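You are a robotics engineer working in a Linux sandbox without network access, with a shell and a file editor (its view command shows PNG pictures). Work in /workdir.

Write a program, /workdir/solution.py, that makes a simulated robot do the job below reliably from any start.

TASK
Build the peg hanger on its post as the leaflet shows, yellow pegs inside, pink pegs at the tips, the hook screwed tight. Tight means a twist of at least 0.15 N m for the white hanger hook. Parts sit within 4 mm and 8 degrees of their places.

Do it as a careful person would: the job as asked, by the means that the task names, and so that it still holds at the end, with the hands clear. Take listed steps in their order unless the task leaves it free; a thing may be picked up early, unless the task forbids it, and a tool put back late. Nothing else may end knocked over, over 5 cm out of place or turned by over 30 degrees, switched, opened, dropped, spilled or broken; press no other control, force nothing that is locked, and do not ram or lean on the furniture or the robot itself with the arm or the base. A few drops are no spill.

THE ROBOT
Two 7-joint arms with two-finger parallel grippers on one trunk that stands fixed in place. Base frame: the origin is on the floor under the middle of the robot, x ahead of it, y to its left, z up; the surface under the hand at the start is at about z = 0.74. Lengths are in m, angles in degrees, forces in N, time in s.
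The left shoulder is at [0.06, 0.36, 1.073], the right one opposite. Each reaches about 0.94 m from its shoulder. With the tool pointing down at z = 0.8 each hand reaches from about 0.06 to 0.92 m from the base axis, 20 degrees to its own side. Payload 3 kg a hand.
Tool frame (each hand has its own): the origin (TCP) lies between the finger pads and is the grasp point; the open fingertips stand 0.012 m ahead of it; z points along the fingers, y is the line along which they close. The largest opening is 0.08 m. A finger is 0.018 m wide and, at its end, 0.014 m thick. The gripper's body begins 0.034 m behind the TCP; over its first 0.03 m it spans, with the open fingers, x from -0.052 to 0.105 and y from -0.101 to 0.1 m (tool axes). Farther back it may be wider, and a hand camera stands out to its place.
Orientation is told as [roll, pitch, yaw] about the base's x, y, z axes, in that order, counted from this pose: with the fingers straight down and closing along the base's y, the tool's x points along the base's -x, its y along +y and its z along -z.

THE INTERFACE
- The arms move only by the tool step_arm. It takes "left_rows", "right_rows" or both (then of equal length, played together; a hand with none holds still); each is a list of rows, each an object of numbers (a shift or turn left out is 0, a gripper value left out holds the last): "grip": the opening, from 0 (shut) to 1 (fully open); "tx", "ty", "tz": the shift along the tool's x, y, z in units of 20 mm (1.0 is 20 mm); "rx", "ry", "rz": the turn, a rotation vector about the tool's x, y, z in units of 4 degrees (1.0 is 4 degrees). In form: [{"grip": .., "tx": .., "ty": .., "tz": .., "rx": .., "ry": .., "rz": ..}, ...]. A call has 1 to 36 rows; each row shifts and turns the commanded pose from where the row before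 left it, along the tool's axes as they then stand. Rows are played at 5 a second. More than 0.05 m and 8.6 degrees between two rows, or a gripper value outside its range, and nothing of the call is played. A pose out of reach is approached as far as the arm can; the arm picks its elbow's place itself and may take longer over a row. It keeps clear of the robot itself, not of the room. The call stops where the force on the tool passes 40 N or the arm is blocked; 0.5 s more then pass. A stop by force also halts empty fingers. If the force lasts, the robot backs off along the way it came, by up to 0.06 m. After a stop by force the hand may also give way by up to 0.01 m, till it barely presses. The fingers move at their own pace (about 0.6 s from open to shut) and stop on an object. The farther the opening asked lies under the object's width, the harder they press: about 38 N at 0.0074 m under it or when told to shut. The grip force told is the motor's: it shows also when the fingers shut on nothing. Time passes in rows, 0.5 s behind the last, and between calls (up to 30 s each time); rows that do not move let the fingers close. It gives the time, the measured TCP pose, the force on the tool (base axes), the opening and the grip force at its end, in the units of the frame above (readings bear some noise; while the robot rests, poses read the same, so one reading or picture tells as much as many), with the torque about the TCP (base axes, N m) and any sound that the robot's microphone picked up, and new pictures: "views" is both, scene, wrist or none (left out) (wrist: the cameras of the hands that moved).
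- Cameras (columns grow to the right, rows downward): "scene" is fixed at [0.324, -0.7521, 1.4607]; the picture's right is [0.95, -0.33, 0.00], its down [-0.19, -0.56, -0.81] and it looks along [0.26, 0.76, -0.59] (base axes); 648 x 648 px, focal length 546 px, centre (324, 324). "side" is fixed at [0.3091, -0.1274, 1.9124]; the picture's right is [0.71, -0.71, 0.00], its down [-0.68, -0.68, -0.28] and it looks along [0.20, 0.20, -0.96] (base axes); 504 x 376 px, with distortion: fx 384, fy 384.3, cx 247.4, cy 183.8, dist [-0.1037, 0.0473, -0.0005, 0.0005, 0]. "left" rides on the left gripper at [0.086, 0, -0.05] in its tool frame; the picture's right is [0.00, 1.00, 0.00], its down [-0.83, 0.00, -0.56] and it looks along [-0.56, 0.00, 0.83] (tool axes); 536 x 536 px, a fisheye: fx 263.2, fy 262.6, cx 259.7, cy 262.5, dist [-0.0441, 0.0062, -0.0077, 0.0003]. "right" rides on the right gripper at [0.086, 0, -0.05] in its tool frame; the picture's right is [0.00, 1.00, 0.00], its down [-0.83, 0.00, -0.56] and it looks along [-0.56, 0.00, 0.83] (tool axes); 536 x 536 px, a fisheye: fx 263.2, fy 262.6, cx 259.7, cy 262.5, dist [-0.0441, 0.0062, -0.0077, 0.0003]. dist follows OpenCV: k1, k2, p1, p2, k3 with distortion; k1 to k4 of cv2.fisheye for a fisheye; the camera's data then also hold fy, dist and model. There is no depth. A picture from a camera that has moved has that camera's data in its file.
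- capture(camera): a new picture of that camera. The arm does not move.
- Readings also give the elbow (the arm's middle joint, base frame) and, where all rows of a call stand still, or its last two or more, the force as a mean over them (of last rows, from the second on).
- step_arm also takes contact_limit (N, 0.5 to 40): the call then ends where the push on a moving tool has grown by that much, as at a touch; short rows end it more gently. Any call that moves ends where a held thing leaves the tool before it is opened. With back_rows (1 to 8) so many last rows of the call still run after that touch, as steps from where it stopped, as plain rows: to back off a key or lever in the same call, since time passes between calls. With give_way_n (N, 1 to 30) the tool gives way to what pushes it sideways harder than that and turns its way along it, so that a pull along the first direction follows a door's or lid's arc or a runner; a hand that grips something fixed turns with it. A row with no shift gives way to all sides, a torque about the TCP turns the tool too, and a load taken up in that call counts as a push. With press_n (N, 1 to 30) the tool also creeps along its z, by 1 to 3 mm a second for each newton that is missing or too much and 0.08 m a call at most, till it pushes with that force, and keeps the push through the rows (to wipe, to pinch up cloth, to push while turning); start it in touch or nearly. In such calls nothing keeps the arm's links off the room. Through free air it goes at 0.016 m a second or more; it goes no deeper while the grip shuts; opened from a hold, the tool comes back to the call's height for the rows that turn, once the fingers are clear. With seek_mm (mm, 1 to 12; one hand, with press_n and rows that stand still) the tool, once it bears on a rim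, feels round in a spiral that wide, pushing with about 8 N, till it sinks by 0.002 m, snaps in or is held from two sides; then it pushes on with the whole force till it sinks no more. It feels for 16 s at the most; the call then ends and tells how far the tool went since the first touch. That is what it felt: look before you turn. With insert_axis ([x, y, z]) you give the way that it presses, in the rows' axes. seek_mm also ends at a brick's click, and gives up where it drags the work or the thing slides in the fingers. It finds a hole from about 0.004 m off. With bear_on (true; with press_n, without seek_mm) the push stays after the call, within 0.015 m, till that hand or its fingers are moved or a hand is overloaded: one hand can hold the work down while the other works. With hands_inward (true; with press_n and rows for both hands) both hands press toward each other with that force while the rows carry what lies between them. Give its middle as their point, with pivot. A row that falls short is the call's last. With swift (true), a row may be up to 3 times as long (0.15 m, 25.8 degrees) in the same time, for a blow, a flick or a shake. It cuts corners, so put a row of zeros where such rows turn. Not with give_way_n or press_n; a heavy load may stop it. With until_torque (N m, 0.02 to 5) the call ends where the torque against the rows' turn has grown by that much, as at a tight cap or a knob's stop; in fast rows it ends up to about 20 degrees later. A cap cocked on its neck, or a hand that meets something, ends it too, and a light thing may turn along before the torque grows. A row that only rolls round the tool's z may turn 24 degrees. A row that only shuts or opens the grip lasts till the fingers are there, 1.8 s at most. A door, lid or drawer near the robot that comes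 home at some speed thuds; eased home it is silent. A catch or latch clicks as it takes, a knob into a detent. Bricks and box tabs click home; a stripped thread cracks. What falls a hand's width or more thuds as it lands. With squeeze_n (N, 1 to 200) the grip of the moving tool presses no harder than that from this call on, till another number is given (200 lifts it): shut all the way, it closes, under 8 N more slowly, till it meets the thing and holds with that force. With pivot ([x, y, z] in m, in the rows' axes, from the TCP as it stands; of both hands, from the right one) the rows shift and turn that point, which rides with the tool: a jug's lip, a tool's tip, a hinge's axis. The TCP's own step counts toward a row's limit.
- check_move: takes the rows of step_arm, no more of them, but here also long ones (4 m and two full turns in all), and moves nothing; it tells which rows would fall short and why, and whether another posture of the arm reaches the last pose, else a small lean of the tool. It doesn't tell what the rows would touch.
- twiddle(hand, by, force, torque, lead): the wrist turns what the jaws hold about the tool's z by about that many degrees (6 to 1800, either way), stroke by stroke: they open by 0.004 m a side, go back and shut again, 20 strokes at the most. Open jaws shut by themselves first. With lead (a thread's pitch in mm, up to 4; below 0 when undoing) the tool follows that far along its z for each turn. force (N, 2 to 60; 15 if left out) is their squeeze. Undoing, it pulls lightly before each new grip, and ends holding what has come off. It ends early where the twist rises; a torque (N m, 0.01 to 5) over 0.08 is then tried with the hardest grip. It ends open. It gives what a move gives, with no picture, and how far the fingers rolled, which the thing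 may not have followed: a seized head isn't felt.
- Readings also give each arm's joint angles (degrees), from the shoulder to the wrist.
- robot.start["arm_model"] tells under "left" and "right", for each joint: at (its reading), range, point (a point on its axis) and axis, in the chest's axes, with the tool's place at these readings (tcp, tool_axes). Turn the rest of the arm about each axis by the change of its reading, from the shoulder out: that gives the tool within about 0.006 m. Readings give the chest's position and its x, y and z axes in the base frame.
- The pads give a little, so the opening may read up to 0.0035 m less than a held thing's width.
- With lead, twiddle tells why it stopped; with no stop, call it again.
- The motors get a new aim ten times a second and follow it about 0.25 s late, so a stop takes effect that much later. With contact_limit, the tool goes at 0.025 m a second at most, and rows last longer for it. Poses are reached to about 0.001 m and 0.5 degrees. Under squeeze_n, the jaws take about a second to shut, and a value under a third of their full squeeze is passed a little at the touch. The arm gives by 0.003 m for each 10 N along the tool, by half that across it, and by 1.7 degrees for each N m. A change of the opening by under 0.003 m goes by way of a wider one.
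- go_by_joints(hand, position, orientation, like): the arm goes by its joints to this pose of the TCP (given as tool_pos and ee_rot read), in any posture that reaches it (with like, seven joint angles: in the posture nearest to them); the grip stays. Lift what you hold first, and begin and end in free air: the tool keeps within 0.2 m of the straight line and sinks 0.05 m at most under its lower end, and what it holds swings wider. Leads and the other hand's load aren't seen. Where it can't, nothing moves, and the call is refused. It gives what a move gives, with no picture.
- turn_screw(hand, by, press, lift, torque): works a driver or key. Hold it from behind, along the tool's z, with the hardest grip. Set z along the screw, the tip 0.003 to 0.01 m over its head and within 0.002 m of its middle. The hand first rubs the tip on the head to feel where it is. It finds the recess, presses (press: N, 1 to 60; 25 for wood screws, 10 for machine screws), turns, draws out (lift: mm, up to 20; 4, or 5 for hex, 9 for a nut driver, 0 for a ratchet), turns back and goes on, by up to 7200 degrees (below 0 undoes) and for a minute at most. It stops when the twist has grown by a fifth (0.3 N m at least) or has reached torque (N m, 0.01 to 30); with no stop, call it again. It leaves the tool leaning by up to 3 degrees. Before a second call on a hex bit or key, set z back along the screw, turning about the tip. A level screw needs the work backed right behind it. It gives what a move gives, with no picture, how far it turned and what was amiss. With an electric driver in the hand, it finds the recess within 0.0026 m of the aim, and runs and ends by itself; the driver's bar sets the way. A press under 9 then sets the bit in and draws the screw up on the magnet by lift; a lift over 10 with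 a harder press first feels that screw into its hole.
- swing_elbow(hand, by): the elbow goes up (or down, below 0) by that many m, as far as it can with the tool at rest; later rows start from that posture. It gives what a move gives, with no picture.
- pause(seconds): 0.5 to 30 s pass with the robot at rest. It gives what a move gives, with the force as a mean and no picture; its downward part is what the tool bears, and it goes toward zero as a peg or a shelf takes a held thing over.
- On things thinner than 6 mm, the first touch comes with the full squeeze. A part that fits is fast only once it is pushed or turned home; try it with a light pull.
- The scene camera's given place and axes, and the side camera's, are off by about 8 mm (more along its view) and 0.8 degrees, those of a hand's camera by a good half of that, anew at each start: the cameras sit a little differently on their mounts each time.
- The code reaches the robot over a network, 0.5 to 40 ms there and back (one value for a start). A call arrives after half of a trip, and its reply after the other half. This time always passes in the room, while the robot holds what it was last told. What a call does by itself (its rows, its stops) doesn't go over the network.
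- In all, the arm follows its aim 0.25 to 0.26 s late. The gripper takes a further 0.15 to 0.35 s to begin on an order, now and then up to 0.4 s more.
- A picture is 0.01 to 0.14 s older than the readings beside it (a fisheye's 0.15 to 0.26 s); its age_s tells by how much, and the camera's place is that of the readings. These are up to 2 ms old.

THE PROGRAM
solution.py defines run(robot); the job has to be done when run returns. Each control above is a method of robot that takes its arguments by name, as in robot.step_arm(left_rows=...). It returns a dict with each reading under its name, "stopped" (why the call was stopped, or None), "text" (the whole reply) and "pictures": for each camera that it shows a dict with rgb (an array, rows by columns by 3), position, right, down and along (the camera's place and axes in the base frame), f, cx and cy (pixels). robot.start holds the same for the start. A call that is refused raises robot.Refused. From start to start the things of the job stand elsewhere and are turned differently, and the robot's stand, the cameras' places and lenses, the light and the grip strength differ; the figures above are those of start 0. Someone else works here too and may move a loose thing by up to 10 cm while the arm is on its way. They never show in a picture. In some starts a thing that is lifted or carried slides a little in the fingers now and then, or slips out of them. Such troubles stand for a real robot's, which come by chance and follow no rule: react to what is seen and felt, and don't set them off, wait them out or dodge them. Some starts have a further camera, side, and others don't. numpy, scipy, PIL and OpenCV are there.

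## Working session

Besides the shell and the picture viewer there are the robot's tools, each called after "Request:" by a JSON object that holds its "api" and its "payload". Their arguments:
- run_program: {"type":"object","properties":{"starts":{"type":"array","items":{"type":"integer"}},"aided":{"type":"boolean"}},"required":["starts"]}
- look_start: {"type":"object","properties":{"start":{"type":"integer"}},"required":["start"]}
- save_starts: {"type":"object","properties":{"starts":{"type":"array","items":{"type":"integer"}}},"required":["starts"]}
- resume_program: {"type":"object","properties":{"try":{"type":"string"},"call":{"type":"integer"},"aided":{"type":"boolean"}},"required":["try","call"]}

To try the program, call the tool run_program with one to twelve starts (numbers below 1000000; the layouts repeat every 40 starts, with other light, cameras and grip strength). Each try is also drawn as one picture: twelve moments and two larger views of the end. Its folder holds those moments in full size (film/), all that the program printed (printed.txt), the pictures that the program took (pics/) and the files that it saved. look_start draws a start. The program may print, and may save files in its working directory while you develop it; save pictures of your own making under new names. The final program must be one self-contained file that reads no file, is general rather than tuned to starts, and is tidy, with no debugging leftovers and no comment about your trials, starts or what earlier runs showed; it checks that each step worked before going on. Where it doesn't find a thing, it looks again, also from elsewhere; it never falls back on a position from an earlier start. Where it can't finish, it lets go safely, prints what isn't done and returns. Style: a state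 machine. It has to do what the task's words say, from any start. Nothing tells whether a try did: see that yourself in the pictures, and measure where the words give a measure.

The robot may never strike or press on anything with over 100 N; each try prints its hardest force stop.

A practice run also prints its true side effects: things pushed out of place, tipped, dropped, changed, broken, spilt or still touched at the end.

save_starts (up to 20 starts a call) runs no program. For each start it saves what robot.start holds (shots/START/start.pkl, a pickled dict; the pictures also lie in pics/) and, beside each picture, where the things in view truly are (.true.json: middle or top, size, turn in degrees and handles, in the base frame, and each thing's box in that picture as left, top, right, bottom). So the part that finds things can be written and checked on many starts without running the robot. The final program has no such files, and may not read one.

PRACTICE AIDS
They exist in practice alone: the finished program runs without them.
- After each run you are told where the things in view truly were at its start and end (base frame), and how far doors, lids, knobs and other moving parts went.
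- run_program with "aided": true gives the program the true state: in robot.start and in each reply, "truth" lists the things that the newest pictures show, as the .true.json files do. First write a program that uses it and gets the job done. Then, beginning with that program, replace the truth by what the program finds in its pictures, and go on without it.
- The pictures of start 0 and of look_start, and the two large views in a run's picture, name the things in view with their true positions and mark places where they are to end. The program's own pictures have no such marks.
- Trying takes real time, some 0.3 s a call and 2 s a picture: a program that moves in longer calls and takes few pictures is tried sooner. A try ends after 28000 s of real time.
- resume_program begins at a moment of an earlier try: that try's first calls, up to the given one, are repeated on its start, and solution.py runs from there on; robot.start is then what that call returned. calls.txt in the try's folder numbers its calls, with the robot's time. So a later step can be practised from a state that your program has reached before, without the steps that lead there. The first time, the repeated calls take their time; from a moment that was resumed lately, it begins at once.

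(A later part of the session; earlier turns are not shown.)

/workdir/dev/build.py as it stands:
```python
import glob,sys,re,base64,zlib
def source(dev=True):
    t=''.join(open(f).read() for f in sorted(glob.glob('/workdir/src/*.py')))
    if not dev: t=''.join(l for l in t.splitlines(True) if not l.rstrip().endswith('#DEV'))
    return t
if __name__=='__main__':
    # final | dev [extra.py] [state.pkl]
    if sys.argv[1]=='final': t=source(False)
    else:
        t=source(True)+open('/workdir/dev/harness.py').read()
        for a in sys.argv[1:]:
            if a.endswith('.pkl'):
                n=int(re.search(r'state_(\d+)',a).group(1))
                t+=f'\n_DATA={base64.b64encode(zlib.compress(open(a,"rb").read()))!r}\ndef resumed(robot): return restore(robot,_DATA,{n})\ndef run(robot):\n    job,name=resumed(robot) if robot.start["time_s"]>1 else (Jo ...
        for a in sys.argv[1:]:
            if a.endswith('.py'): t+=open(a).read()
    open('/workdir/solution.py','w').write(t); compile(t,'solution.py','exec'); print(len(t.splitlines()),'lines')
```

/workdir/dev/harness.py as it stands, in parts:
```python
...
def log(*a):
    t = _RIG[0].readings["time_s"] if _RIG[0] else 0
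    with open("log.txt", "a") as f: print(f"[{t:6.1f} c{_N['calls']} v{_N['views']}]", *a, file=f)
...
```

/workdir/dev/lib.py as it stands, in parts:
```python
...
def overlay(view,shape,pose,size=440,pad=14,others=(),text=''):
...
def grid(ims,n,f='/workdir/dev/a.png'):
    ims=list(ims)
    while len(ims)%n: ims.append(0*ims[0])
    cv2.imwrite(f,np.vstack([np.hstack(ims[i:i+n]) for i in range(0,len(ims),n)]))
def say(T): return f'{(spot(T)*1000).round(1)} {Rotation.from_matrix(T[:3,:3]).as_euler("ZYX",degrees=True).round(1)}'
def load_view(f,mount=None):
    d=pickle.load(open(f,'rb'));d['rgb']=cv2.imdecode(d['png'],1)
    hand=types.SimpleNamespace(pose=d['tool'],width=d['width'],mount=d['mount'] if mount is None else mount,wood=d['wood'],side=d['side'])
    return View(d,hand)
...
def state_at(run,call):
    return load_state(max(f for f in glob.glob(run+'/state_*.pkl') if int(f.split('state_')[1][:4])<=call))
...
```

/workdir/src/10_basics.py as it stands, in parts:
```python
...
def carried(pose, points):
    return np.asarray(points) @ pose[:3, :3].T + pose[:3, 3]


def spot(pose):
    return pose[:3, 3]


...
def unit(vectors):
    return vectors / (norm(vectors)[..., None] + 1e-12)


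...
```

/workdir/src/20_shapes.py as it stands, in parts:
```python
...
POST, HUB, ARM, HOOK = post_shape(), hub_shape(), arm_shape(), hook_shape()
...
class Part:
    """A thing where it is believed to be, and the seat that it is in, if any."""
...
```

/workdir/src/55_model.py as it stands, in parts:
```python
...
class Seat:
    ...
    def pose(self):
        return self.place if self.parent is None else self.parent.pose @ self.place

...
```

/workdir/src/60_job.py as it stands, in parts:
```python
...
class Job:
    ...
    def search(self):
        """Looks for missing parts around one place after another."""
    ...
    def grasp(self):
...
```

```bash
cd /workdir; for d in runs/02[23]_*; do echo == $d; grep -E "SETBACK|STOPPED|drag|tow|SOUND.*(thud|crack)" $d/log.txt | cut -c1-170 | head -14; tail -1 $d/log.txt; done
```

```text
== runs/022_start10
[ 104.0 c65 v15]   STOPPED stopped in row 7 (left hand): the held thing left the tool; the commanded pose is now the measured one
[ 104.0 c65 v15] SETBACK carry the hub slipped out
[ 147.9 c92 v20]   STOPPED stopped in row 4 (left hand): the force on the tool changed by as much as was asked; the commanded pose now lies on the row's line, as far alon
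[ 166.9 c94 v20]   STOPPED stopped in row 3 (left hand): it sank and bears again, or is held from two sides; the commanded pose is now the measured one
[ 199.8 c120 v23]   STOPPED stopped in row 5 (left hand): the force on the tool changed by as much as was asked; the commanded pose now lies on the row's line, as far alo
[ 226.9 c143 v26]   STOPPED stopped in row 4 (left hand): the force on the tool changed by as much as was asked; the commanded pose now lies on the row's line, as far alo
[ 229.0 c145 v26]   STOPPED stopped in row 2 (left hand): the force on the tool changed by as much as was asked; the commanded pose now lies on the row's line, as far alo
[ 251.7 c165 v29]   STOPPED stopped in row 5 (left hand): the force on the tool changed by as much as was asked; the commanded pose now lies on the row's line, as far alo
[ 254.0 c167 v29]   STOPPED stopped in row 4 (left hand): the force on the tool changed by as much as was asked; the commanded pose now lies on the row's line, as far alo
[ 260.0 c169 v29]   STOPPED stopped in row 3 (left hand): it sank and bears again, or is held from two sides; the commanded pose is now the measured one
[ 289.9 c190 v32]   STOPPED stopped in row 8 (left hand): the force on the tool changed by as much as was asked; the commanded pose now lies on the row's line, as far alo
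[ 295.4 c192 v32]   STOPPED stopped in row 3 (left hand): it sank and bears again, or is held from two sides; the commanded pose is now the measured one
[ 313.8 c205 v34]   STOPPED stopped in row 14 (left hand): the held thing left the tool; the commanded pose is now the measured one
[ 313.8 c205 v34]   SOUND heard: thud
[1223.0 c830 v114]   twist [ 0.5  0.4  0.9 -0.4 -0.1]
== runs/022_start13
[  72.0 c51 v14] STATE drag 23:10:53
[  72.0 c51 v14] drag left [817.6 142.4 740. ] [-104.9    0.     0. ] tool [822.1 137.7 776.9] [160.  15. 180.] [0.015 0.037]
[  97.0 c56 v15]   STOPPED stopped in row 8 (left hand): the force on the tool changed by as much as was asked; the commanded pose now lies on the row's line, as far alon
[ 101.1 c58 v15]   dragged [836.3 174.2 774.1] [ 160.2   15.2 -179.8] [ 0.36 -1.28  2.69]
[ 145.3 c85 v20]   STOPPED stopped in row 4 (left hand): the force on the tool changed by as much as was asked; the commanded pose now lies on the row's line, as far alon
[ 170.3 c103 v22]   SOUND heard: thud
[ 170.3 c103 v22] SETBACK carry the hub slipped out
[ 217.0 c132 v27]   STOPPED stopped in row 5 (left hand): the force on the tool changed by as much as was asked; the commanded pose now lies on the row's line, as far alo
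[ 247.7 c154 v30]   STOPPED stopped in row 4 (left hand): the force on the tool changed by as much as was asked; the commanded pose now lies on the row's line, as far alo
[ 250.0 c156 v30]   STOPPED stopped in row 3 (left hand): the force on the tool changed by as much as was asked; the commanded pose now lies on the row's line, as far alo
[ 285.3 c180 v33]   STOPPED stopped in row 4 (left hand): the force on the tool changed by as much as was asked; the commanded pose now lies on the row's line, as far alo
[ 287.3 c182 v33]   STOPPED stopped in row 3 (left hand): the force on the tool changed by as much as was asked; the commanded pose now lies on the row's line, as far alo
[ 352.7 c231 v39]   STOPPED stopped in row 6 (left hand): the force on the tool changed by as much as was asked; the commanded pose now lies on the row's line, as far alo
[ 354.7 c233 v39]   STOPPED stopped in row 2 (left hand): the force on the tool changed by as much as was asked; the commanded pose now lies on the row's line, as far alo
[1042.9 c726 v93] swing left 4 1.15 0.14
== runs/022_start14
[  72.9 c51 v14] STATE drag 23:11:03
[  72.9 c51 v14] drag right [651.6 -56.1 740. ] [-83.7   0.    0. ] tool [ 663.6 -164.2  765. ] [-60.   0. 180.] [-0.027 -0.065]
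[ 106.6 c57 v15]   STOPPED stopped in row 8 (right hand): the force on the tool changed by as much as was asked; the commanded pose now lies on the row's line, as far alo
[ 109.0 c59 v15]   STOPPED stopped in row 3 (right hand): the force on the tool changed by as much as was asked; the commanded pose now lies on the row's line, as far alo
[ 114.7 c61 v15]   dragged [ 636.8 -229.3  762.2] [-6.030e+01 -1.000e-01 -1.799e+02] [0.35 0.95 3.94]
[ 157.0 c88 v20]   STOPPED stopped in row 5 (right hand): the force on the tool changed by as much as was asked; the commanded pose now lies on the row's line, as far alo
[ 159.4 c90 v20]   STOPPED stopped in row 4 (right hand): the force on the tool changed by as much as was asked; the commanded pose now lies on the row's line, as far alo
[ 166.2 c92 v20]   STOPPED stopped in row 3 (right hand): it sank and bears again, or is held from two sides; the commanded pose is now the measured one
[ 229.7 c140 v26]   STOPPED stopped in row 7 (left hand): the force on the tool changed by as much as was asked; the commanded pose now lies on the row's line, as far alo
[ 231.9 c142 v26]   STOPPED stopped in row 3 (left hand): the force on the tool changed by as much as was asked; the commanded pose now lies on the row's line, as far alo
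[ 278.7 c167 v29]   STOPPED stopped in row 6 (left hand): the force on the tool changed by as much as was asked; the commanded pose now lies on the row's line, as far alo
[ 280.8 c169 v29]   STOPPED stopped in row 3 (left hand): the force on the tool changed by as much as was asked; the commanded pose now lies on the row's line, as far alo
[ 287.1 c171 v29]   STOPPED stopped in row 3 (left hand): it sank and bears again, or is held from two sides; the commanded pose is now the measured one
[ 330.7 c204 v32]   STOPPED stopped in row 4 (right hand): the force on the tool changed by as much as was asked; the commanded pose now lies on the row's line, as far al
[1089.5 c746 v92]   SHORT 4.2 0.3 ["left joints allow a turn about the tool's z of: [270.0, -180.0]"]
== runs/022_start16
[ 157.6 c95 v19]   STOPPED stopped in row 4 (left hand): the force on the tool changed by as much as was asked; the commanded pose now lies on the row's line, as far alon
[ 159.6 c97 v19]   STOPPED stopped in row 2 (left hand): the force on the tool changed by as much as was asked; the commanded pose now lies on the row's line, as far alon
[ 184.6 c118 v22]   STOPPED stopped in row 7 (left hand): the force on the tool changed by as much as was asked; the commanded pose now lies on the row's line, as far alo
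[ 220.5 c145 v25]   STOPPED stopped in row 7 (right hand): the force on the tool changed by as much as was asked; the commanded pose now lies on the row's line, as far al
[ 222.7 c147 v25]   STOPPED stopped in row 3 (right hand): the force on the tool changed by as much as was asked; the commanded pose now lies on the row's line, as far al
[ 236.2 c149 v25]   STOPPED stopped in row 3 (right hand): it sank and bears again, or is held from two sides; the commanded pose is now the measured one
[ 262.0 c170 v28]   STOPPED stopped in row 8 (right hand): the force on the tool changed by as much as was asked; the commanded pose now lies on the row's line, as far al
[ 264.1 c172 v28]   STOPPED stopped in row 3 (right hand): the force on the tool changed by as much as was asked; the commanded pose now lies on the row's line, as far al
[ 270.7 c174 v28]   STOPPED stopped in row 3 (right hand): it sank and bears again, or is held from two sides; the commanded pose is now the measured one
[ 302.3 c199 v31]   STOPPED stopped in row 4 (left hand): the force on the tool changed by as much as was asked; the commanded pose now lies on the row's line, as far alo
[ 334.4 c225 v34]   STOPPED stopped in row 3 (left hand): the force on the tool changed by as much as was asked; the commanded pose now lies on the row's line, as far alo
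[ 336.3 c227 v34]   STOPPED stopped in row 2 (left hand): the force on the tool changed by as much as was asked; the commanded pose now lies on the row's line, as far alo
[ 380.6 c250 v37]   STOPPED stopped in row 5 (left hand): the force on the tool changed by as much as was asked; the commanded pose now lies on the row's line, as far alo
[ 383.2 c252 v37]   STOPPED stopped in row 5 (left hand): the force on the tool changed by as much as was asked; the commanded pose now lies on the row's line, as far alo
[1072.1 c747 v94] swing left 4 1.37 0.18
== runs/022_start3
[ 112.4 c71 v16]   STOPPED stopped in row 3 (left hand): the force on the tool changed by as much as was asked; the commanded pose now lies on the row's line, as far alon
[ 114.4 c73 v16]   STOPPED stopped in row 2 (left hand): the force on the tool changed by as much as was asked; the commanded pose now lies on the row's line, as far alon
[ 151.2 c99 v19]   STOPPED stopped in row 4 (right hand): the force on the tool changed by as much as was asked; the commanded pose now lies on the row's line, as far alo
[ 160.0 c107 v21] SETBACK approach the arm is not where it was
[ 202.6 c137 v26]   STOPPED stopped in row 4 (right hand): the force on the tool changed by as much as was asked; the commanded pose now lies on the row's line, as far al
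[ 232.6 c159 v29]   STOPPED stopped in row 5 (right hand): the force on the tool changed by as much as was asked; the commanded pose now lies on the row's line, as far al
[ 295.6 c207 v35]   STOPPED stopped in row 6 (left hand): the force on the tool changed by as much as was asked; the commanded pose now lies on the row's line, as far alo
[ 302.2 c209 v35]   STOPPED stopped in row 3 (left hand): it sank and bears again, or is held from two sides; the commanded pose is now the measured one
[ 338.1 c235 v38]   STOPPED stopped in row 4 (left hand): the force on the tool changed by as much as was asked; the commanded pose now lies on the row's line, as far alo
[ 392.9 c274 v43]   STOPPED stopped in row 8 (right hand): the held thing left the tool; the commanded pose is now the measured one
[ 392.9 c274 v43] SETBACK carry the hook slipped out
[ 545.5 c381 v56]   STOPPED stopped in row 5 (left hand): the torque grew by the amount asked; the commanded pose is now the measured one
[ 559.8 c395 v59] STATE tow 23:22:16
[ 569.3 c402 v59]   towed [ 407.5 -191.   816.3] [122.7   0.2 179.6] [2.61 2.51 1.82]
[1091.9 c778 v103]   SHORT 4.9 0.4 ["left joints allow a turn about the tool's z of: [270.0, -180.0]"]
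== runs/022_start4
[ 110.2 c70 v16]   STOPPED stopped in row 4 (left hand): the force on the tool changed by as much as was asked; the commanded pose now lies on the row's line, as far alon
[ 141.9 c93 v19]   STOPPED stopped in row 4 (left hand): the force on the tool changed by as much as was asked; the commanded pose now lies on the row's line, as far alon
[ 202.1 c134 v25]   STOPPED stopped in row 5 (left hand): the force on the tool changed by as much as was asked; the commanded pose now lies on the row's line, as far alo
[ 204.3 c136 v25]   STOPPED stopped in row 3 (left hand): the force on the tool changed by as much as was asked; the commanded pose now lies on the row's line, as far alo
[ 228.9 c155 v28]   STOPPED stopped in row 7 (left hand): the force on the tool changed by as much as was asked; the commanded pose now lies on the row's line, as far alo
[ 234.5 c157 v28]   STOPPED stopped in row 3 (left hand): it sank and bears again, or is held from two sides; the commanded pose is now the measured one
[ 259.1 c179 v31]   STOPPED stopped in row 4 (left hand): the force on the tool changed by as much as was asked; the commanded pose now lies on the row's line, as far alo
[ 261.2 c181 v31]   STOPPED stopped in row 2 (left hand): the force on the tool changed by as much as was asked; the commanded pose now lies on the row's line, as far alo
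[ 267.1 c183 v31]   STOPPED stopped in row 3 (left hand): it sank and bears again, or is held from two sides; the commanded pose is now the measured one
[ 297.4 c208 v34]   STOPPED stopped in row 4 (left hand): the force on the tool changed by as much as was asked; the commanded pose now lies on the row's line, as far alo
[ 330.1 c234 v37]   STOPPED stopped in row 4 (left hand): the force on the tool changed by as much as was asked; the commanded pose now lies on the row's line, as far alo
[ 470.7 c325 v48]   STOPPED stopped in row 6 (left hand): the torque grew by the amount asked; the commanded pose is now the measured one
[ 511.1 c358 v53]   STOPPED stopped in row 4 (left hand): the force on the tool changed by as much as was asked; the commanded pose now lies on the row's line, as far alo
[ 715.9 c507 v68]   STOPPED stopped in row 5 (right hand): the force on the tool changed by as much as was asked; the commanded pose now lies on the row's line, as far al
[1092.6 c777 v102] swing left 5 1.54 0.17
== runs/022_start5
[ 114.0 c73 v16]   STOPPED stopped in row 4 (right hand): the force on the tool changed by as much as was asked; the commanded pose now lies on the row's line, as far alo
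[ 119.5 c75 v16]   STOPPED stopped in row 3 (right hand): it sank and bears again, or is held from two sides; the commanded pose is now the measured one
[ 146.2 c95 v18]   STOPPED stopped in row 11 (left hand): the held thing left the tool; the commanded pose is now the measured one
[ 146.2 c95 v18]   SOUND heard: thud
[ 146.2 c95 v18] SETBACK carry the arm slipped out
[ 185.1 c122 v23]   STOPPED stopped in row 8 (left hand): the force on the tool changed by as much as was asked; the commanded pose now lies on the row's line, as far alo
[ 217.1 c147 v26]   STOPPED stopped in row 6 (left hand): the force on the tool changed by as much as was asked; the commanded pose now lies on the row's line, as far alo
[ 219.3 c149 v26]   STOPPED stopped in row 3 (left hand): the force on the tool changed by as much as was asked; the commanded pose now lies on the row's line, as far alo
[ 246.4 c173 v29]   STOPPED stopped in row 2 (left hand): the force on the tool changed by as much as was asked; the commanded pose now lies on the row's line, as far alo
[ 315.6 c228 v35]   STOPPED stopped in row 7 (left hand): the force on the tool changed by as much as was asked; the commanded pose now lies on the row's line, as far alo
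[ 318.0 c230 v35]   STOPPED stopped in row 4 (left hand): the force on the tool changed by as much as was asked; the commanded pose now lies on the row's line, as far alo
[ 328.1 c232 v35]   STOPPED stopped in row 3 (left hand): it sank and bears again, or is held from two sides; the commanded pose is now the measured one
[ 359.5 c253 v38]   STOPPED stopped in row 4 (left hand): the force on the tool changed by as much as was asked; the commanded pose now lies on the row's line, as far alo
[ 377.7 c270 v40]   STOPPED stopped in row 2 (left hand): the held thing left the tool; the commanded pose is now the measured one
[1076.7 c772 v98]   SHORT 5.2 0.2 ["right joints allow a turn about the tool's z of: [190.0, -260.0]", 'head pan, tilt: [2.1, 47.3]']
== runs/022_start6
[ 117.6 c71 v16]   STOPPED stopped in row 6 (left hand): the force on the tool changed by as much as was asked; the commanded pose now lies on the row's line, as far alon
[ 119.9 c73 v16]   STOPPED stopped in row 3 (left hand): the force on the tool changed by as much as was asked; the commanded pose now lies on the row's line, as far alon
[ 209.4 c124 v22]   STOPPED stopped in row 6 (left hand): the force on the tool changed by as much as was asked; the commanded pose now lies on the row's line, as far alo
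[ 211.8 c126 v22]   STOPPED stopped in row 5 (left hand): the force on the tool changed by as much as was asked; the commanded pose now lies on the row's line, as far alo
[ 217.4 c128 v22]   STOPPED stopped in row 3 (left hand): it sank and bears again, or is held from two sides; the commanded pose is now the measured one
[ 242.6 c152 v25]   STOPPED stopped in row 3 (left hand): the force on the tool changed by as much as was asked; the commanded pose now lies on the row's line, as far alo
[ 244.6 c154 v25]   STOPPED stopped in row 2 (left hand): the force on the tool changed by as much as was asked; the commanded pose now lies on the row's line, as far alo
[ 250.0 c156 v25]   STOPPED stopped in row 3 (left hand): it sank and bears again, or is held from two sides; the commanded pose is now the measured one
[ 283.0 c182 v28]   STOPPED stopped in row 3 (left hand): the force on the tool changed by as much as was asked; the commanded pose now lies on the row's line, as far alo
[ 285.4 c184 v28]   STOPPED stopped in row 3 (left hand): the force on the tool changed by as much as was asked; the commanded pose now lies on the row's line, as far alo
[ 316.4 c211 v31]   STOPPED stopped in row 5 (left hand): the force on the tool changed by as much as was asked; the commanded pose now lies on the row's line, as far alo
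[ 347.9 c236 v34]   STOPPED stopped in row 7 (left hand): the force on the tool changed by as much as was asked; the commanded pose now lies on the row's line, as far alo
[ 350.0 c238 v34]   STOPPED stopped in row 3 (left hand): the force on the tool changed by as much as was asked; the commanded pose now lies on the row's line, as far alo
[ 364.5 c240 v34]   STOPPED stopped in row 3 (left hand): it sank and bears again, or is held from two sides; the commanded pose is now the measured one
[1110.1 c763 v95] swing left 3 1.07 0.26
== runs/023_start2
[ 834.1 c583 v3] STATE drag 23:55:39
[ 834.1 c583 v3] drag left [ 629.1 -128.8  747. ] [49.2  0.  87.3] tool [ 611.  -111.1  768.6] [ 80. -30. 180.] [-0.1  0. ]
[ 857.9 c589 v4]   STOPPED stopped in row 7 (left hand): the force on the tool changed by as much as was asked; the commanded pose now lies on the row's line, as far alon
[ 860.0 c591 v4]   STOPPED stopped in row 3 (left hand): the force on the tool changed by as much as was asked; the commanded pose now lies on the row's line, as far alon
[ 867.2 c593 v4]   dragged [ 512.2 -112.2  755.2] [ 80.4 -29.7 179.4] [ 3.03 -0.39  4.08]
[ 881.8 c603 v7] STATE drag 23:56:39
[ 881.8 c603 v7] drag left [ 597.  -127.7  747. ] [47.9  0.  87.3] tool [ 578.9 -111.3  765.7] [-120.    0. -180.] [-0.07  0.  ]
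[ 908.3 c613 v8]   STOPPED stopped in row 8 (left hand): the force on the tool changed by as much as was asked; the commanded pose now lies on the row's line, as far alon
[ 914.8 c616 v8]   dragged [ 507.6 -112.9  762.1] [-119.7    0.2  179.6] [ 0.65 -0.15  1.75]
[ 930.6 c626 v11] STATE drag 23:57:37
[ 930.6 c626 v11] drag left [ 551.7 -128.6  747. ] [50.6  0.  87.3] tool [ 532.8 -113.1  765.7] [-140.    0. -180.] [-0.04  0.  ]
[ 951.6 c631 v12]   STOPPED stopped in row 8 (left hand): the force on the tool changed by as much as was asked; the commanded pose now lies on the row's line, as far alo
[ 953.9 c633 v12]   STOPPED stopped in row 3 (left hand): the force on the tool changed by as much as was asked; the commanded pose now lies on the row's line, as far alo
[ 958.1 c635 v12]   dragged [ 491.7 -114.5  762.3] [-139.9    0.  -179.9] [ 0.97 -0.11  3.04]
[1116.7 c742 v26] swing left 1 1.68 1.68
```

```bash
cd /workdir; cat > dev/ev.sh <<'EOF'
# events of a run: bash dev/ev.sh runs/NNN_*
for d in "$@"; do echo "== $d"; grep -E "SETBACK|\] drag|towed|heard: (thud|crack)|found (pink|yellow)" $d/log.txt | cut -c1-130; done
EOF
n=$(grep -n "SETBACK insert" runs/022_start13/log.txt | head -1 | cut -d: -f1); awk -v n=$n 'NR>n-130' runs/022_start13/log.txt | grep -vE "STOPPED|STATE insert" | cut -c1-150 | head -135
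```

```text
[ 852.4 c574 v78]     slide 53.5 [ 1.3  0.1 53.3] [-0.4 -1.  -0.1] False
[ 854.7 c576 v78]     slide 43.5 [-0.1 -0.2 43.7] [-0.4  0.4  0.8] False
[ 856.0 c577 v78]     slide 33.5 [ 0.8 -1.  33.2] [ 0.8 -0.   0.2] False
[ 857.4 c578 v78]     slide 23.5 [-0.2  0.7 23.8] [-0.6 -0.7  0.6] False
[ 858.7 c579 v78]     slide 13.5 [-0.8  0.4 13.3] [ 1.2  0.4 -0.4] False
[ 860.0 c580 v78]     slide 1.5 [ 1.3 -0.3  2.2] [-0.4 -0.4  0.4] False
[ 860.0 c580 v78]   inserted to 2.2
[ 860.0 c580 v78] STATE release 23:27:41
[ 863.7 c584 v79]   refit arm [709.8  64.4 836.1] [-89.5   0.4  -0.3] moved [0.2 0.5] match 0.97
[ 863.7 c584 v79]   refit arm [741.2 117.9 836.1] [30.6  0.1 -0.1] moved [0. 0.] match 0.0
[ 863.7 c584 v79]   refit arm [740.9  82.4 836.4] [-30.2   0.2  -0.1] moved [0. 0.] match 0.0
[ 863.7 c584 v79]   refit arm [710.  136.6 836.1] [89.9 -0.   0.1] moved [0.2 0.3] match 0.8
[ 863.7 c584 v79]   refit arm [679.3  82.7 835.9] [-1.491e+02  6.000e-01  1.000e-01] moved [0.5 0.3] match 0.91
[ 863.7 c584 v79]   refit arm [678.5 118.6 836. ] [149.8   0.6   0.4] moved [1.4 1.1] match 0.93
[ 863.7 c584 v79]   twist [ 0.2  0.   0.4 -0.3]
[ 863.7 c584 v79]   refit yellow peg [628.2  51.9 845.6] [-149.4    1.7    0.2] moved [0.1 1.4] match 0.82
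[ 863.7 c584 v79]   seated [-0.6  0.3  0.5] [-0.3  1.1  0. ]
[ 863.7 c584 v79] STATE choose 23:27:47
[ 863.7 c584 v79] move right yellow peg [ 694.8 -269.7  802. ] [-99.8   0.    0. ] -> [710.4   4.3 845.4] [-89.5   0.    0. ] cost 1.0 grasp [ 0.   0.
[ 863.7 c584 v79] STATE approach 23:27:47
[ 867.9 c587 v80]   rack [ 680.3 -216.7  738.9] [170.3   0.    0. ] moved [0.3 0.1] match 0.74
[ 867.9 c587 v80]   refit yellow peg [ 694.7 -269.5  802. ] [-99.8   0.    0. ] moved [0.4 0.1] match 0.71
[ 867.9 c587 v80] STATE grasp 23:27:53
[ 873.4 c592 v80]   grip 0.0127 [ 0.1 -0.2 -0.1]
[ 876.9 c593 v80] STATE carry 23:28:03
[ 879.1 c594 v80]   SHORT 4.2 0.5 ["right joints allow a turn about the tool's z of: [180.0, -170.0]"]
[ 880.1 c596 v81]   hold [ 0.2  0.2 -0.8 -0.2  0.6  0.2] 0.83
[ 880.1 c596 v81]   refit arm [709.6  64.8 836. ] [-89.7   0.3  -0.3] moved [0.4 0.2] match 0.9
[ 881.7 c597 v81]     slide 66.5 [-0.1  0.4 68.5] [-0.1 -0.2  0.6] False
[ 884.5 c599 v81]     slide 53.5 [ 0.1 -0.4 52.9] [-0.6  0.6  0.5] False
[ 886.9 c601 v81]     slide 43.5 [ 1.   0.1 44.2] [ 0.1 -0.4 -0.3] False
[ 888.2 c602 v81]     slide 33.5 [-0.4  0.4 33.1] [-0.9 -1.8  0.1] False
[ 889.5 c603 v81]     slide 23.5 [-0.8  0.5 23.1] [ 0.2 -1.6  0.1] False
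[ 890.8 c604 v81]     slide 13.5 [ 1.1 -0.5 14. ] [ 0.4 -0.6  0.7] False
[ 892.3 c605 v81]     slide 1.5 [-1.1 -0.4  0.9] [ 0.3 -1.2  0.2] False
[ 892.3 c605 v81]   inserted to 0.9
[ 892.3 c605 v81] STATE release 23:28:37
[ 895.6 c609 v82]   refit arm [709.6  64.4 835.8] [-90.4   0.4  -0.3] moved [0.5 0.2] match 0.85
[ 895.6 c609 v82]   refit arm [741.4 117.6 836.1] [30.1  0.1 -0.1] moved [0. 0.] match 0.0
[ 895.6 c609 v82]   refit arm [740.7  82.3 836.3] [-30.    0.2  -0.1] moved [0.2 0.7] match 0.89
[ 895.6 c609 v82]   refit arm [710.3 136.6 836.1] [89.4 -0.   0.1] moved [0. 0.] match 0.0
[ 895.6 c609 v82]   refit arm [678.6  82.6 836. ] [-1.495e+02  3.000e-01  1.000e-01] moved [0.7 0.2] match 0.92
[ 895.6 c609 v82]   refit arm [678.4 118.9 836.1] [150.1   0.3   0.4] moved [0.3 0.9] match 0.69
[ 895.6 c609 v82]   twist [-0.5 -0.  -0.  -0.1]
[ 895.6 c609 v82]   refit yellow peg [709.2   4.3 846. ] [-89.    1.4  -0.1] moved [0.6 1.9] match 0.82
[ 895.6 c609 v82]   seated [-0.  -0.   0.8] [1.4 1.  0.2]
[ 895.6 c609 v82] STATE choose 23:28:43
[ 895.6 c609 v82] move right pink peg [ 666.  -163.5  801.9] [-99.7   0.    0. ] -> [834.4  28.1 845.7] [-30.   0.   0.] cost 6.0 grasp [ 0.   0.  16.
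[ 895.6 c609 v82] STATE approach 23:28:43
[ 901.0 c612 v83]   rack [ 680.3 -216.9  739.2] [170.2   0.    0. ] moved [0.3 0.1] match 0.62
[ 901.0 c612 v83]   refit pink peg [ 666.9 -163.7  802.6] [-99.5   0.    0. ] moved [0.9 0.3] match 0.69
[ 901.0 c612 v83] STATE grasp 23:28:50
[ 908.1 c619 v83]   grip 0.0199 [ 0.1 -0.  -0.2]
[ 911.6 c620 v83]   SHORT 5.2 0.2 ["right joints allow a turn about the tool's z of: [130.0, -290.0]"]
[ 911.6 c620 v83] STATE carry 23:29:00
[ 912.9 c621 v83] swing right 5 1.03 0.51
[ 920.2 c627 v84]   hold [ 3.3  0.4 -3.  -0.8 -2.4 -0.9] 0.7
[ 920.2 c627 v84]   refit arm [740.5  82.3 836.1] [-29.6   0.3  -0. ] moved [0.3 0.4] match 0.83
[ 922.1 c628 v84]     slide 66.5 [-0.4  0.2 65. ] [ 0.4  0.  -0.1] False
[ 927.1 c633 v84]     slide 53.5 [-0.2 -0.6 53.9] [ 0.4 -0.9  1.9] False
[ 928.1 c634 v84]   inserted to 53.6
[ 930.8 c637 v85]   hold [-0.2  0.1  0.1 -0.3 -0.4 -0.7] 0.72
[ 930.8 c637 v85]   refit arm [740.7  82.2 835.8] [-30.2   0.4   0. ] moved [0.3 0.5] match 0.88
[ 932.6 c638 v85]     slide 66.5 [ 0.7  0.8 66.4] [-0.8 -0.   1.1] False
[ 937.4 c643 v85]     slide 53.5 [-1.  -0.3 54.1] [0.1 0.4 0.9] False
[ 939.7 c645 v85]     slide 43.5 [ 0.3  0.1 42.8] [-1.2 -0.  -0.4] False
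[ 941.0 c646 v85]     slide 33.5 [ 0.4 -0.8 34.9] [-0.3 -1.   1.6] False
[ 943.7 c648 v85]     slide 23.5 [ 0.7 -0.4 27.1] [ 1.2 -2.4  2.8] True
[ 943.7 c648 v85]   inserted to 27.1
[ 943.7 c648 v85] STATE release 23:29:57
[ 946.7 c652 v86]   refit arm [709.   64.3 835.8] [-90.3   0.4  -0.3] moved [0.6 0.1] match 0.81
[ 946.7 c652 v86]   refit arm [740.5 117.9 836.2] [30.9 -0.  -0.1] moved [1.  0.9] match 0.8
[ 946.7 c652 v86]   refit arm [740.8  82.4 836. ] [-29.7   0.3   0. ] moved [0.2 0.5] match 0.8
[ 946.7 c652 v86]   refit arm [710.  136.6 836.2] [90.3 -0.1  0.2] moved [0.4 0.9] match 0.75
[ 946.7 c652 v86]   refit arm [678.6  82.6 836. ] [-1.495e+02  3.000e-01  1.000e-01] moved [0. 0.] match 0.0
[ 946.7 c652 v86]   refit arm [678.4 118.9 836.1] [150.1   0.3   0.4] moved [0. 0.] match 0.0
[ 946.7 c652 v86]   twist [-0.7  0.9  0.3  0.4]
[ 946.7 c652 v86]   refit pink peg [833.9  28.3 846.9] [-29.7   0.2  -0.5] moved [2.4 0.5] match 0.65
[ 946.7 c652 v86]   seated [-0.5 -0.8  1.8] [ 0.  -0.2 -0.6]
[ 946.7 c652 v86] STATE choose 23:30:04
[ 946.7 c652 v86] move left pink peg [ 612.2 -205.2  802.2] [-99.8   0.    0. ] -> [833.3 173.6 846. ] [-149.1    0.     0. ] cost 3.7 grasp [ 0.   0.
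[ 946.7 c652 v86] STATE approach 23:30:04
[ 952.6 c653 v86]   SHORT 4.1 0.4 ["right joints allow a turn about the tool's z of: [190.0, -260.0]"]
[ 952.6 c653 v86] swing left 3 1.18 0.37
[ 960.5 c658 v87]   rack [ 680.7 -216.8  738.9] [170.1   0.    0. ] moved [0.4 0.1] match 0.7
[ 960.5 c658 v87]   refit pink peg [ 613.1 -205.   802.1] [-100.    0.    0.] moved [0.6 0.1] match 0.55
[ 960.5 c658 v87] STATE grasp 23:30:17
[ 964.5 c661 v87]   grip 0.0199 [-0.1 -0.3 -0. ]
[ 968.0 c662 v87] STATE carry 23:30:25
[ 972.8 c665 v88]   hold [ 0.5 -0.1 -1.5  0.3  2.1  0.5] 0.66
[ 972.8 c665 v88]   refit arm [741.  117.5 835.9] [31.1  0.3 -0.1] moved [0.7 0.3] match 0.89
[ 974.9 c666 v88]     slide 66.5 [-1.   0.4 65.3] [-0.2  0.5 -0.1] False
[ 979.9 c671 v88]     slide 53.5 [ 0.8  1.1 55.3] [0.4 0.2 1.6] False
[ 980.9 c672 v88]   inserted to 55.2
[ 983.6 c675 v89]   hold [-0.   0.1  0.   0.2 -0.8 -0. ] 0.63
[ 983.6 c675 v89]   refit arm [741.2 117.3 835.8] [30.8  0.3 -0.1] moved [0.3 0.3] match 0.86
[ 985.3 c676 v89]     slide 66.5 [ 0.2  0.9 65.6] [-0.1  0.1  0.2] False
[ 990.4 c681 v89]     slide 53.5 [-0.1  0.1 53.6] [0.6 1.1 0.9] False
[ 991.4 c682 v89]   inserted to 53.8
[ 994.1 c685 v90]   hold [-0.  -0.   0.   0.   0.1  0.2] 0.61
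[ 994.1 c685 v90]   refit arm [741.  117.5 835.8] [30.9  0.3 -0.1] moved [0.3 0.1] match 0.86
[ 995.8 c686 v90]     slide 66.5 [ 0.4  0.8 66.1] [ 0.5  0.4 -1.3] False
[1000.1 c690 v90]     slide 53.5 [ 0.   0.1 54.3] [-0.7 -0.1  1.5] False
[1001.1 c691 v90]   inserted to 54.3
[1003.9 c694 v91]   hold [ 0.3 -0.  -0.2 -0.   0.7  0.4] 0.66
[1003.9 c694 v91]   refit arm [741.2 117.3 835.7] [31.1  0.4 -0.1] moved [0.3 0.2] match 0.85
[1005.5 c695 v91]     slide 66.5 [ 0.4 -0.7 65.9] [-1.3  0.2 -0.3] False
[1009.8 c699 v91]     slide 53.5 [ 0.  -0.3 53.9] [ 0.7 -0.2  1.7] False
[1010.8 c700 v91]   inserted to 54.1
[1013.5 c703 v92]   hold [-0.2 -0.   0.2  0.1 -0.6  0.2] 0.66
[1013.5 c703 v92]   refit arm [741.1 117.5 835.7] [31.   0.4 -0.2] moved [0.2 0.2] match 0.86
[1015.1 c704 v92]     slide 66.5 [ 1.1  0.  66.6] [ 0.8 -0.1  0.1] False
[1019.4 c708 v92]     slide 53.5 [ 0.5  1.  54.2] [0.8 1.7 1.8] False
[1020.4 c709 v92]   inserted to 54.2
[1023.1 c712 v93]   hold [ 0.3 -0.  -0.2 -0.   0.7  0. ] 0.7
[1023.1 c712 v93]   refit arm [741.1 117.4 835.8] [31.5  0.4 -0.2] moved [0.1 0.5] match 0.86
[1024.8 c713 v93]     slide 66.5 [ 0.6 -0.7 66.7] [ 0.5 -0.2  0.6] False
[1029.8 c718 v93]     slide 53.5 [ 0.2  0.1 53.2] [1.1 0.4 1.4] False
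[1030.8 c719 v93]   inserted to 53.7
[1032.5 c720 v93] SETBACK insert the pink peg does not go in
[1032.5 c720 v93] STATE recover 23:32:21
[1032.5 c720 v93] STATE give_up 23:32:21
[1042.9 c726 v93] swing left 4 1.15 0.14
```

View /workdir/runs/023_start2/film.png

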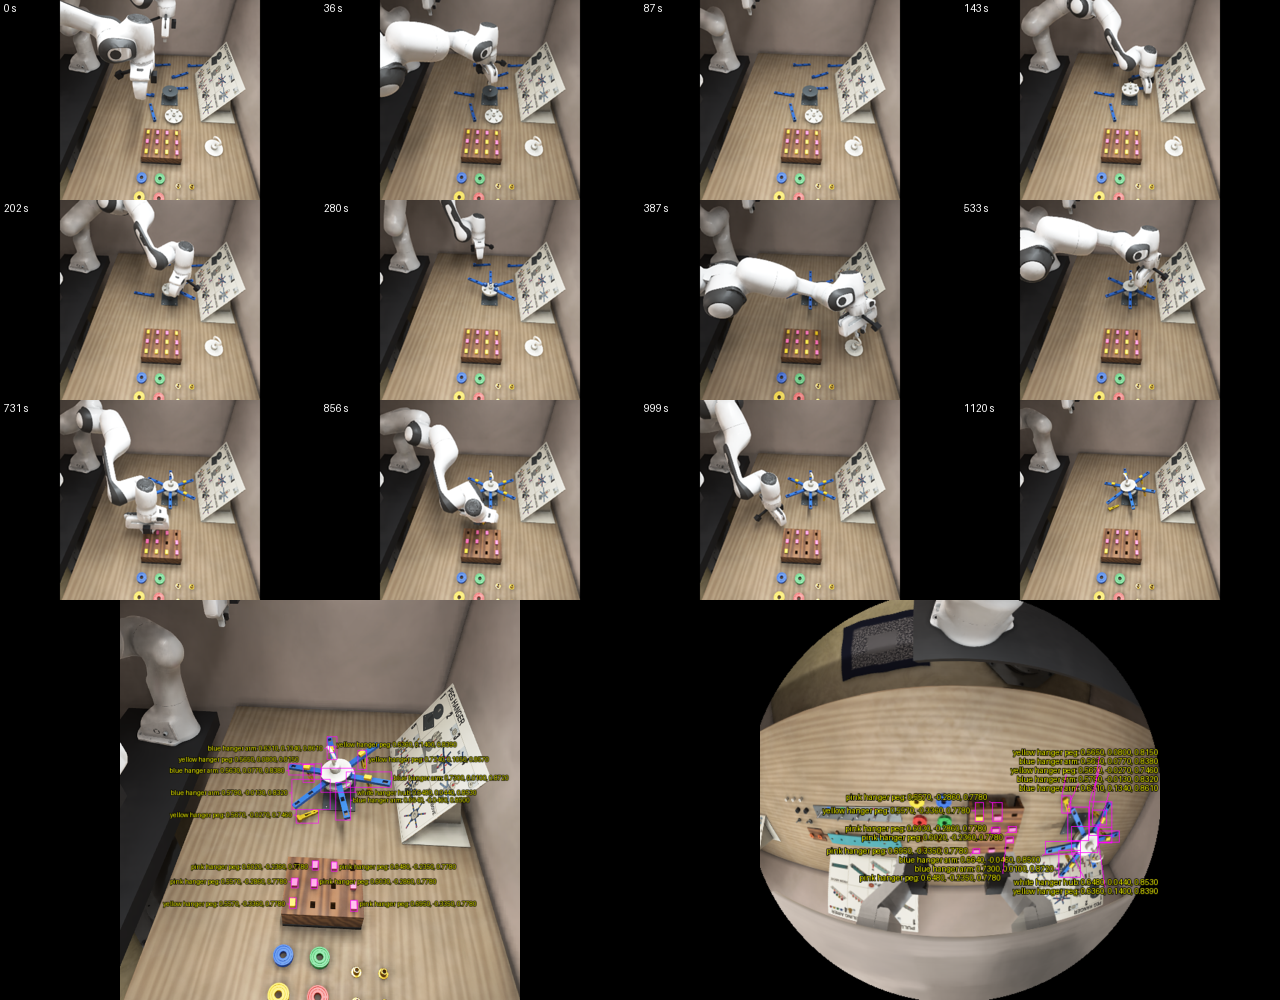

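```bash
cd /workdir; awk '/c635 /{f=1} f' runs/023_start2/log.txt | grep -vE "STATE insert|around" | cut -c1-175 | head -90
```

```text
[ 958.1 c635 v12]   dragged [ 491.7 -114.5  762.3] [-139.9    0.  -179.9] [ 0.97 -0.11  3.04]
[ 959.2 c636 v12] STATE search 23:58:04
[ 973.3 c645 v15]   read seat yellow peg 0.0
[ 973.3 c645 v15]   read seat yellow peg 0.0
[ 973.3 c645 v15]   found yellow peg [ 526.9 -130.8  747. ] [52.1  0.  87.3] 0.49
[ 973.3 c645 v15] STATE search 23:58:25
[ 973.3 c645 v15] STATE choose 23:58:25
[ 973.3 c645 v15] STATE drag 23:58:32
[ 973.3 c645 v15] drag left [ 526.9 -130.8  747. ] [52.1  0.  87.3] tool [ 507.6 -115.8  765.7] [-140.    0. -180.] [-0.04  0.  ]
[ 990.4 c648 v16]   refit yellow peg [ 526.3 -131.6  747. ] [52.2  0.  87.3] moved [1.  0.1] match 0.75
[ 995.2 c650 v16]   STOPPED stopped in row 8 (left hand): the force on the tool changed by as much as was asked; the commanded pose now lies on the row's line, as far along as
[ 999.4 c652 v16]   dragged [ 467.4 -116.4  762.1] [-140.     0.   179.8] [ 2.01 -0.71  3.07]
[1000.5 c653 v16] STATE search 23:58:56
[1014.5 c662 v19]   read seat yellow peg 0.0
[1014.5 c662 v19]   read seat yellow peg 0.0
[1014.5 c662 v19]   found yellow peg [ 505.1 -132.   747. ] [53.7  0.  87.3] 0.52
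[1014.5 c662 v19] STATE search 23:59:15
[1014.5 c662 v19] STATE choose 23:59:15
[1014.5 c662 v19] move left yellow peg [ 505.1 -132.   747. ] [53.7  0.  87.3] -> [661.6 -95.1 846.8] [90.9  0.   0. ] cost 14.1 grasp [0.  9.  8.3] [ 90.  70. 180.]
[1014.5 c662 v19] STATE approach 23:59:16
[1022.3 c665 v20]   refit yellow peg [ 504.2 -132.   747.2] [53.5  0.  87.3] moved [0.9 0.1] match 0.61
[1022.3 c665 v20] STATE grasp 23:59:23
[1027.0 c669 v20]   grip 0.0202 [-0.1 -0.2  0.1]
[1028.1 c670 v20] STATE carry 23:59:29
[1030.8 c672 v20] swing left 1 1.85 1.85
[1033.9 c674 v20] swing left 1 1.85 1.85
[1037.3 c678 v21]   hold [ 0.1  0.1  0.  -0.2  1.5 -0.6] 0.55
[1037.3 c678 v21]   refit arm [658.8  13.2 835.1] [-88.4  -0.2  -0.2] moved [2.  0.7] match 0.81
[1039.4 c679 v21]     slide 66.5 [-0.2 -0.7 66. ] [ 1.1  0.7 -1.1] False
[1044.4 c684 v21]     slide 53.5 [-0.6  0.2 53.8] [-0.8  0.9  1. ] False
[1045.4 c685 v21]   inserted to 54.0
[1048.2 c688 v22]   hold [ 0.1 -0.  -0.2  0.1  2.6  0. ] 0.59
[1048.2 c688 v22]   refit arm [659.   13.7 834.9] [-88.5  -0.2  -0.1] moved [0.6 0.1] match 0.76
[1050.3 c689 v22]     slide 66.5 [-1.1 -0.5 66.4] [1.7 0.4 0.5] False
[1054.6 c693 v22]     slide 53.5 [-0.2 -0.1 53.1] [0.7 0.5 2.1] False
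[1055.6 c694 v22]   inserted to 53.1
[1058.3 c697 v23]   hold [-1.2  0.   0.7 -0.2  1.6 -0.1] 0.55
[1058.3 c697 v23]   refit arm [659.1  13.5 834.9] [-88.7  -0.2   0. ] moved [0.2 0.2] match 0.88
[1060.5 c698 v23]     slide 66.5 [-0.2 -0.6 66.7] [-0.8  0.1 -0.8] False
[1065.6 c703 v23]     slide 53.5 [ 1.  -1.8 52.9] [ 0.6 -1.1  1.2] False
[1066.6 c704 v23]   inserted to 53.0
[1069.3 c707 v24]   hold [ 2.4 -0.1  0.7 -0.   1.5 -0. ] 0.63
[1069.3 c707 v24]   refit arm [658.8  13.8 834.9] [-88.4  -0.2   0.2] moved [0.4 0.3] match 0.91
[1072.2 c708 v24]     slide 66.5 [ 0.1 -1.2 66.1] [ 0.9 -0.5  0.1] False
[1075.1 c710 v24]     slide 53.5 [ 0.   0.4 53.7] [-0.3 -0.1  1.6] False
[1076.1 c711 v24]   inserted to 53.8
[1078.8 c714 v25]   hold [-0.  -0.   0.  -0.   0.2  0. ] 0.63
[1078.8 c714 v25]   refit arm [659.   13.6 834.8] [-88.   -0.2   0.2] moved [0.3 0.4] match 0.92
[1080.5 c715 v25]     slide 66.5 [-0.6 -0.1 66.7] [-0.1  0.4 -0.3] False
[1085.5 c720 v25]     slide 53.5 [ 0.1 -0.1 52.9] [ 0.6 -1.6  1.6] False
[1086.6 c721 v25]   inserted to 52.9
[1089.3 c724 v26]   hold [-0.1 -0.   0.  -0.   0.3  0. ] 0.62
[1089.3 c724 v26]   refit arm [659.   13.4 834.9] [-87.8  -0.1   0.3] moved [0.2 0.3] match 0.9
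[1091.0 c725 v26]     slide 66.5 [-0.1  0.1 66.2] [-0.2  0.2 -0.3] False
[1096.2 c730 v26]     slide 53.5 [-0.5 -0.9 53.7] [0.9 0.  2.1] False
[1097.2 c731 v26]   inserted to 53.7
[1098.9 c732 v26] SETBACK insert the yellow peg does not go in
[1098.9 c732 v26] STATE recover 00:01:25
[1098.9 c732 v26] STATE give_up 00:01:25
[1103.4 c733 v26]   STOPPED stopped in row 19 (left hand): the force on the tool changed by as much as was asked; the commanded pose now lies on the row's line, as far along a
[1106.6 c736 v26]   SOUND heard: thud
[1106.6 c736 v26] swing left 4 3.46 1.96
[1111.7 c739 v26] swing left 4 2.39 1.65
[1116.7 c742 v26] swing left 1 1.68 1.68
```

```bash
cd /workdir; cat > dev/tries.py <<'EOF'
import sys,re,glob,collections,numpy as np
st=collections.defaultdict(list)
for d in sys.argv[1:]:
    cur=None
    for l in open(d+'/log.txt'):
        m=re.search(r'move (\w+) (\w+) peg.*-> \[(.*?)\].*grasp \[(.*?)\] \[(.*?)\]',l)
        if m:
            e=[float(x) for x in m.group(5).split()];g=[float(x) for x in m.group(3).split()]
            wide=abs(abs(e[0])-90)<5
            cur=[0,d[5:],m.group(1)[0]];st[('wide' if wide else 'narrow',m.group(2) if g[2]>830 else 'rack',round(e[1]/10)*10)].append(cur)
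        elif ' move ' in l: cur=None
        elif cur and 'inserted to' in l: cur[0]+=1
for k in sorted(st):
    n=[c[0] for c in st[k] if c[0]];print(k,len(n),dict(sorted(collections.Counter(n).items())),[c[1]+c[2] for c in st[k] if c[0]>2])
EOF
python dev/tries.py runs/021_* runs/022_*
```

```text
('narrow', 'pink', -20) 6 {1: 6} []
('narrow', 'pink', 0) 56 {1: 54, 2: 2} []
('narrow', 'pink', 10) 1 {1: 1} []
('narrow', 'pink', 20) 1 {1: 1} []
('narrow', 'rack', 0) 3 {1: 3} []
('narrow', 'yellow', -30) 1 {1: 1} []
('narrow', 'yellow', -10) 3 {1: 3} []
('narrow', 'yellow', 0) 73 {1: 70, 2: 2, 3: 1} ['021_start12l']
('narrow', 'yellow', 10) 4 {1: 3, 5: 1} ['021_start2l']
('narrow', 'yellow', 20) 3 {1: 3} []
('wide', 'pink', 0) 4 {1: 4} []
('wide', 'pink', 20) 3 {1: 2, 6: 1} ['022_start13l']
('wide', 'pink', 30) 3 {1: 1, 2: 1, 6: 1} ['022_start4r']
```

```bash
cd /workdir/dev; cat > t18.py <<'EOF'
from lib import *
ims=[]
for r,n,c in (('022_start13',88,672),('022_start13',93,719),('022_start13',81,605),('023_start2',22,694)):
    r='/workdir/runs/'+r;job=state_at(r,c);v=load_view(f'{r}/view_{n:03d}.pkl');m=job.move;h=job.hand
    P=v.tool@h.hold;ray=unit(carried(P,m.part.shape.foot)-spot(v.camera));print(ray.round(2),(m.seat.pose[:3,:3].T@ray).round(2),say(m.grasp.tool))
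    ims+=[overlay(v,m.part.shape,P,440,30)]
    ims+=[overlay(v,ARM,m.seat.parent.pose,440,4,[Part(m.part.shape,P)])]
grid(ims,4)
EOF
python t18.py
```

```text
[ 0.39 -0.57 -0.73] [ 0.04 -0.69 -0.73] [ 0.   0.  15.3] [ -90.   15. -180.]
[ 0.41 -0.56 -0.72] [ 0.06 -0.69 -0.72] [ 0.   0.  15.3] [ -90.   15. -180.]
[ 0.02  0.57 -0.82] [-0.57  0.03 -0.82] [ 0.   0.  13.3] [ -0.   0. 180.]
[ 1.   -0.02  0.04] [0.05 1.   0.05] [0.  9.  8.3] [ 90.  70. 180.]
```

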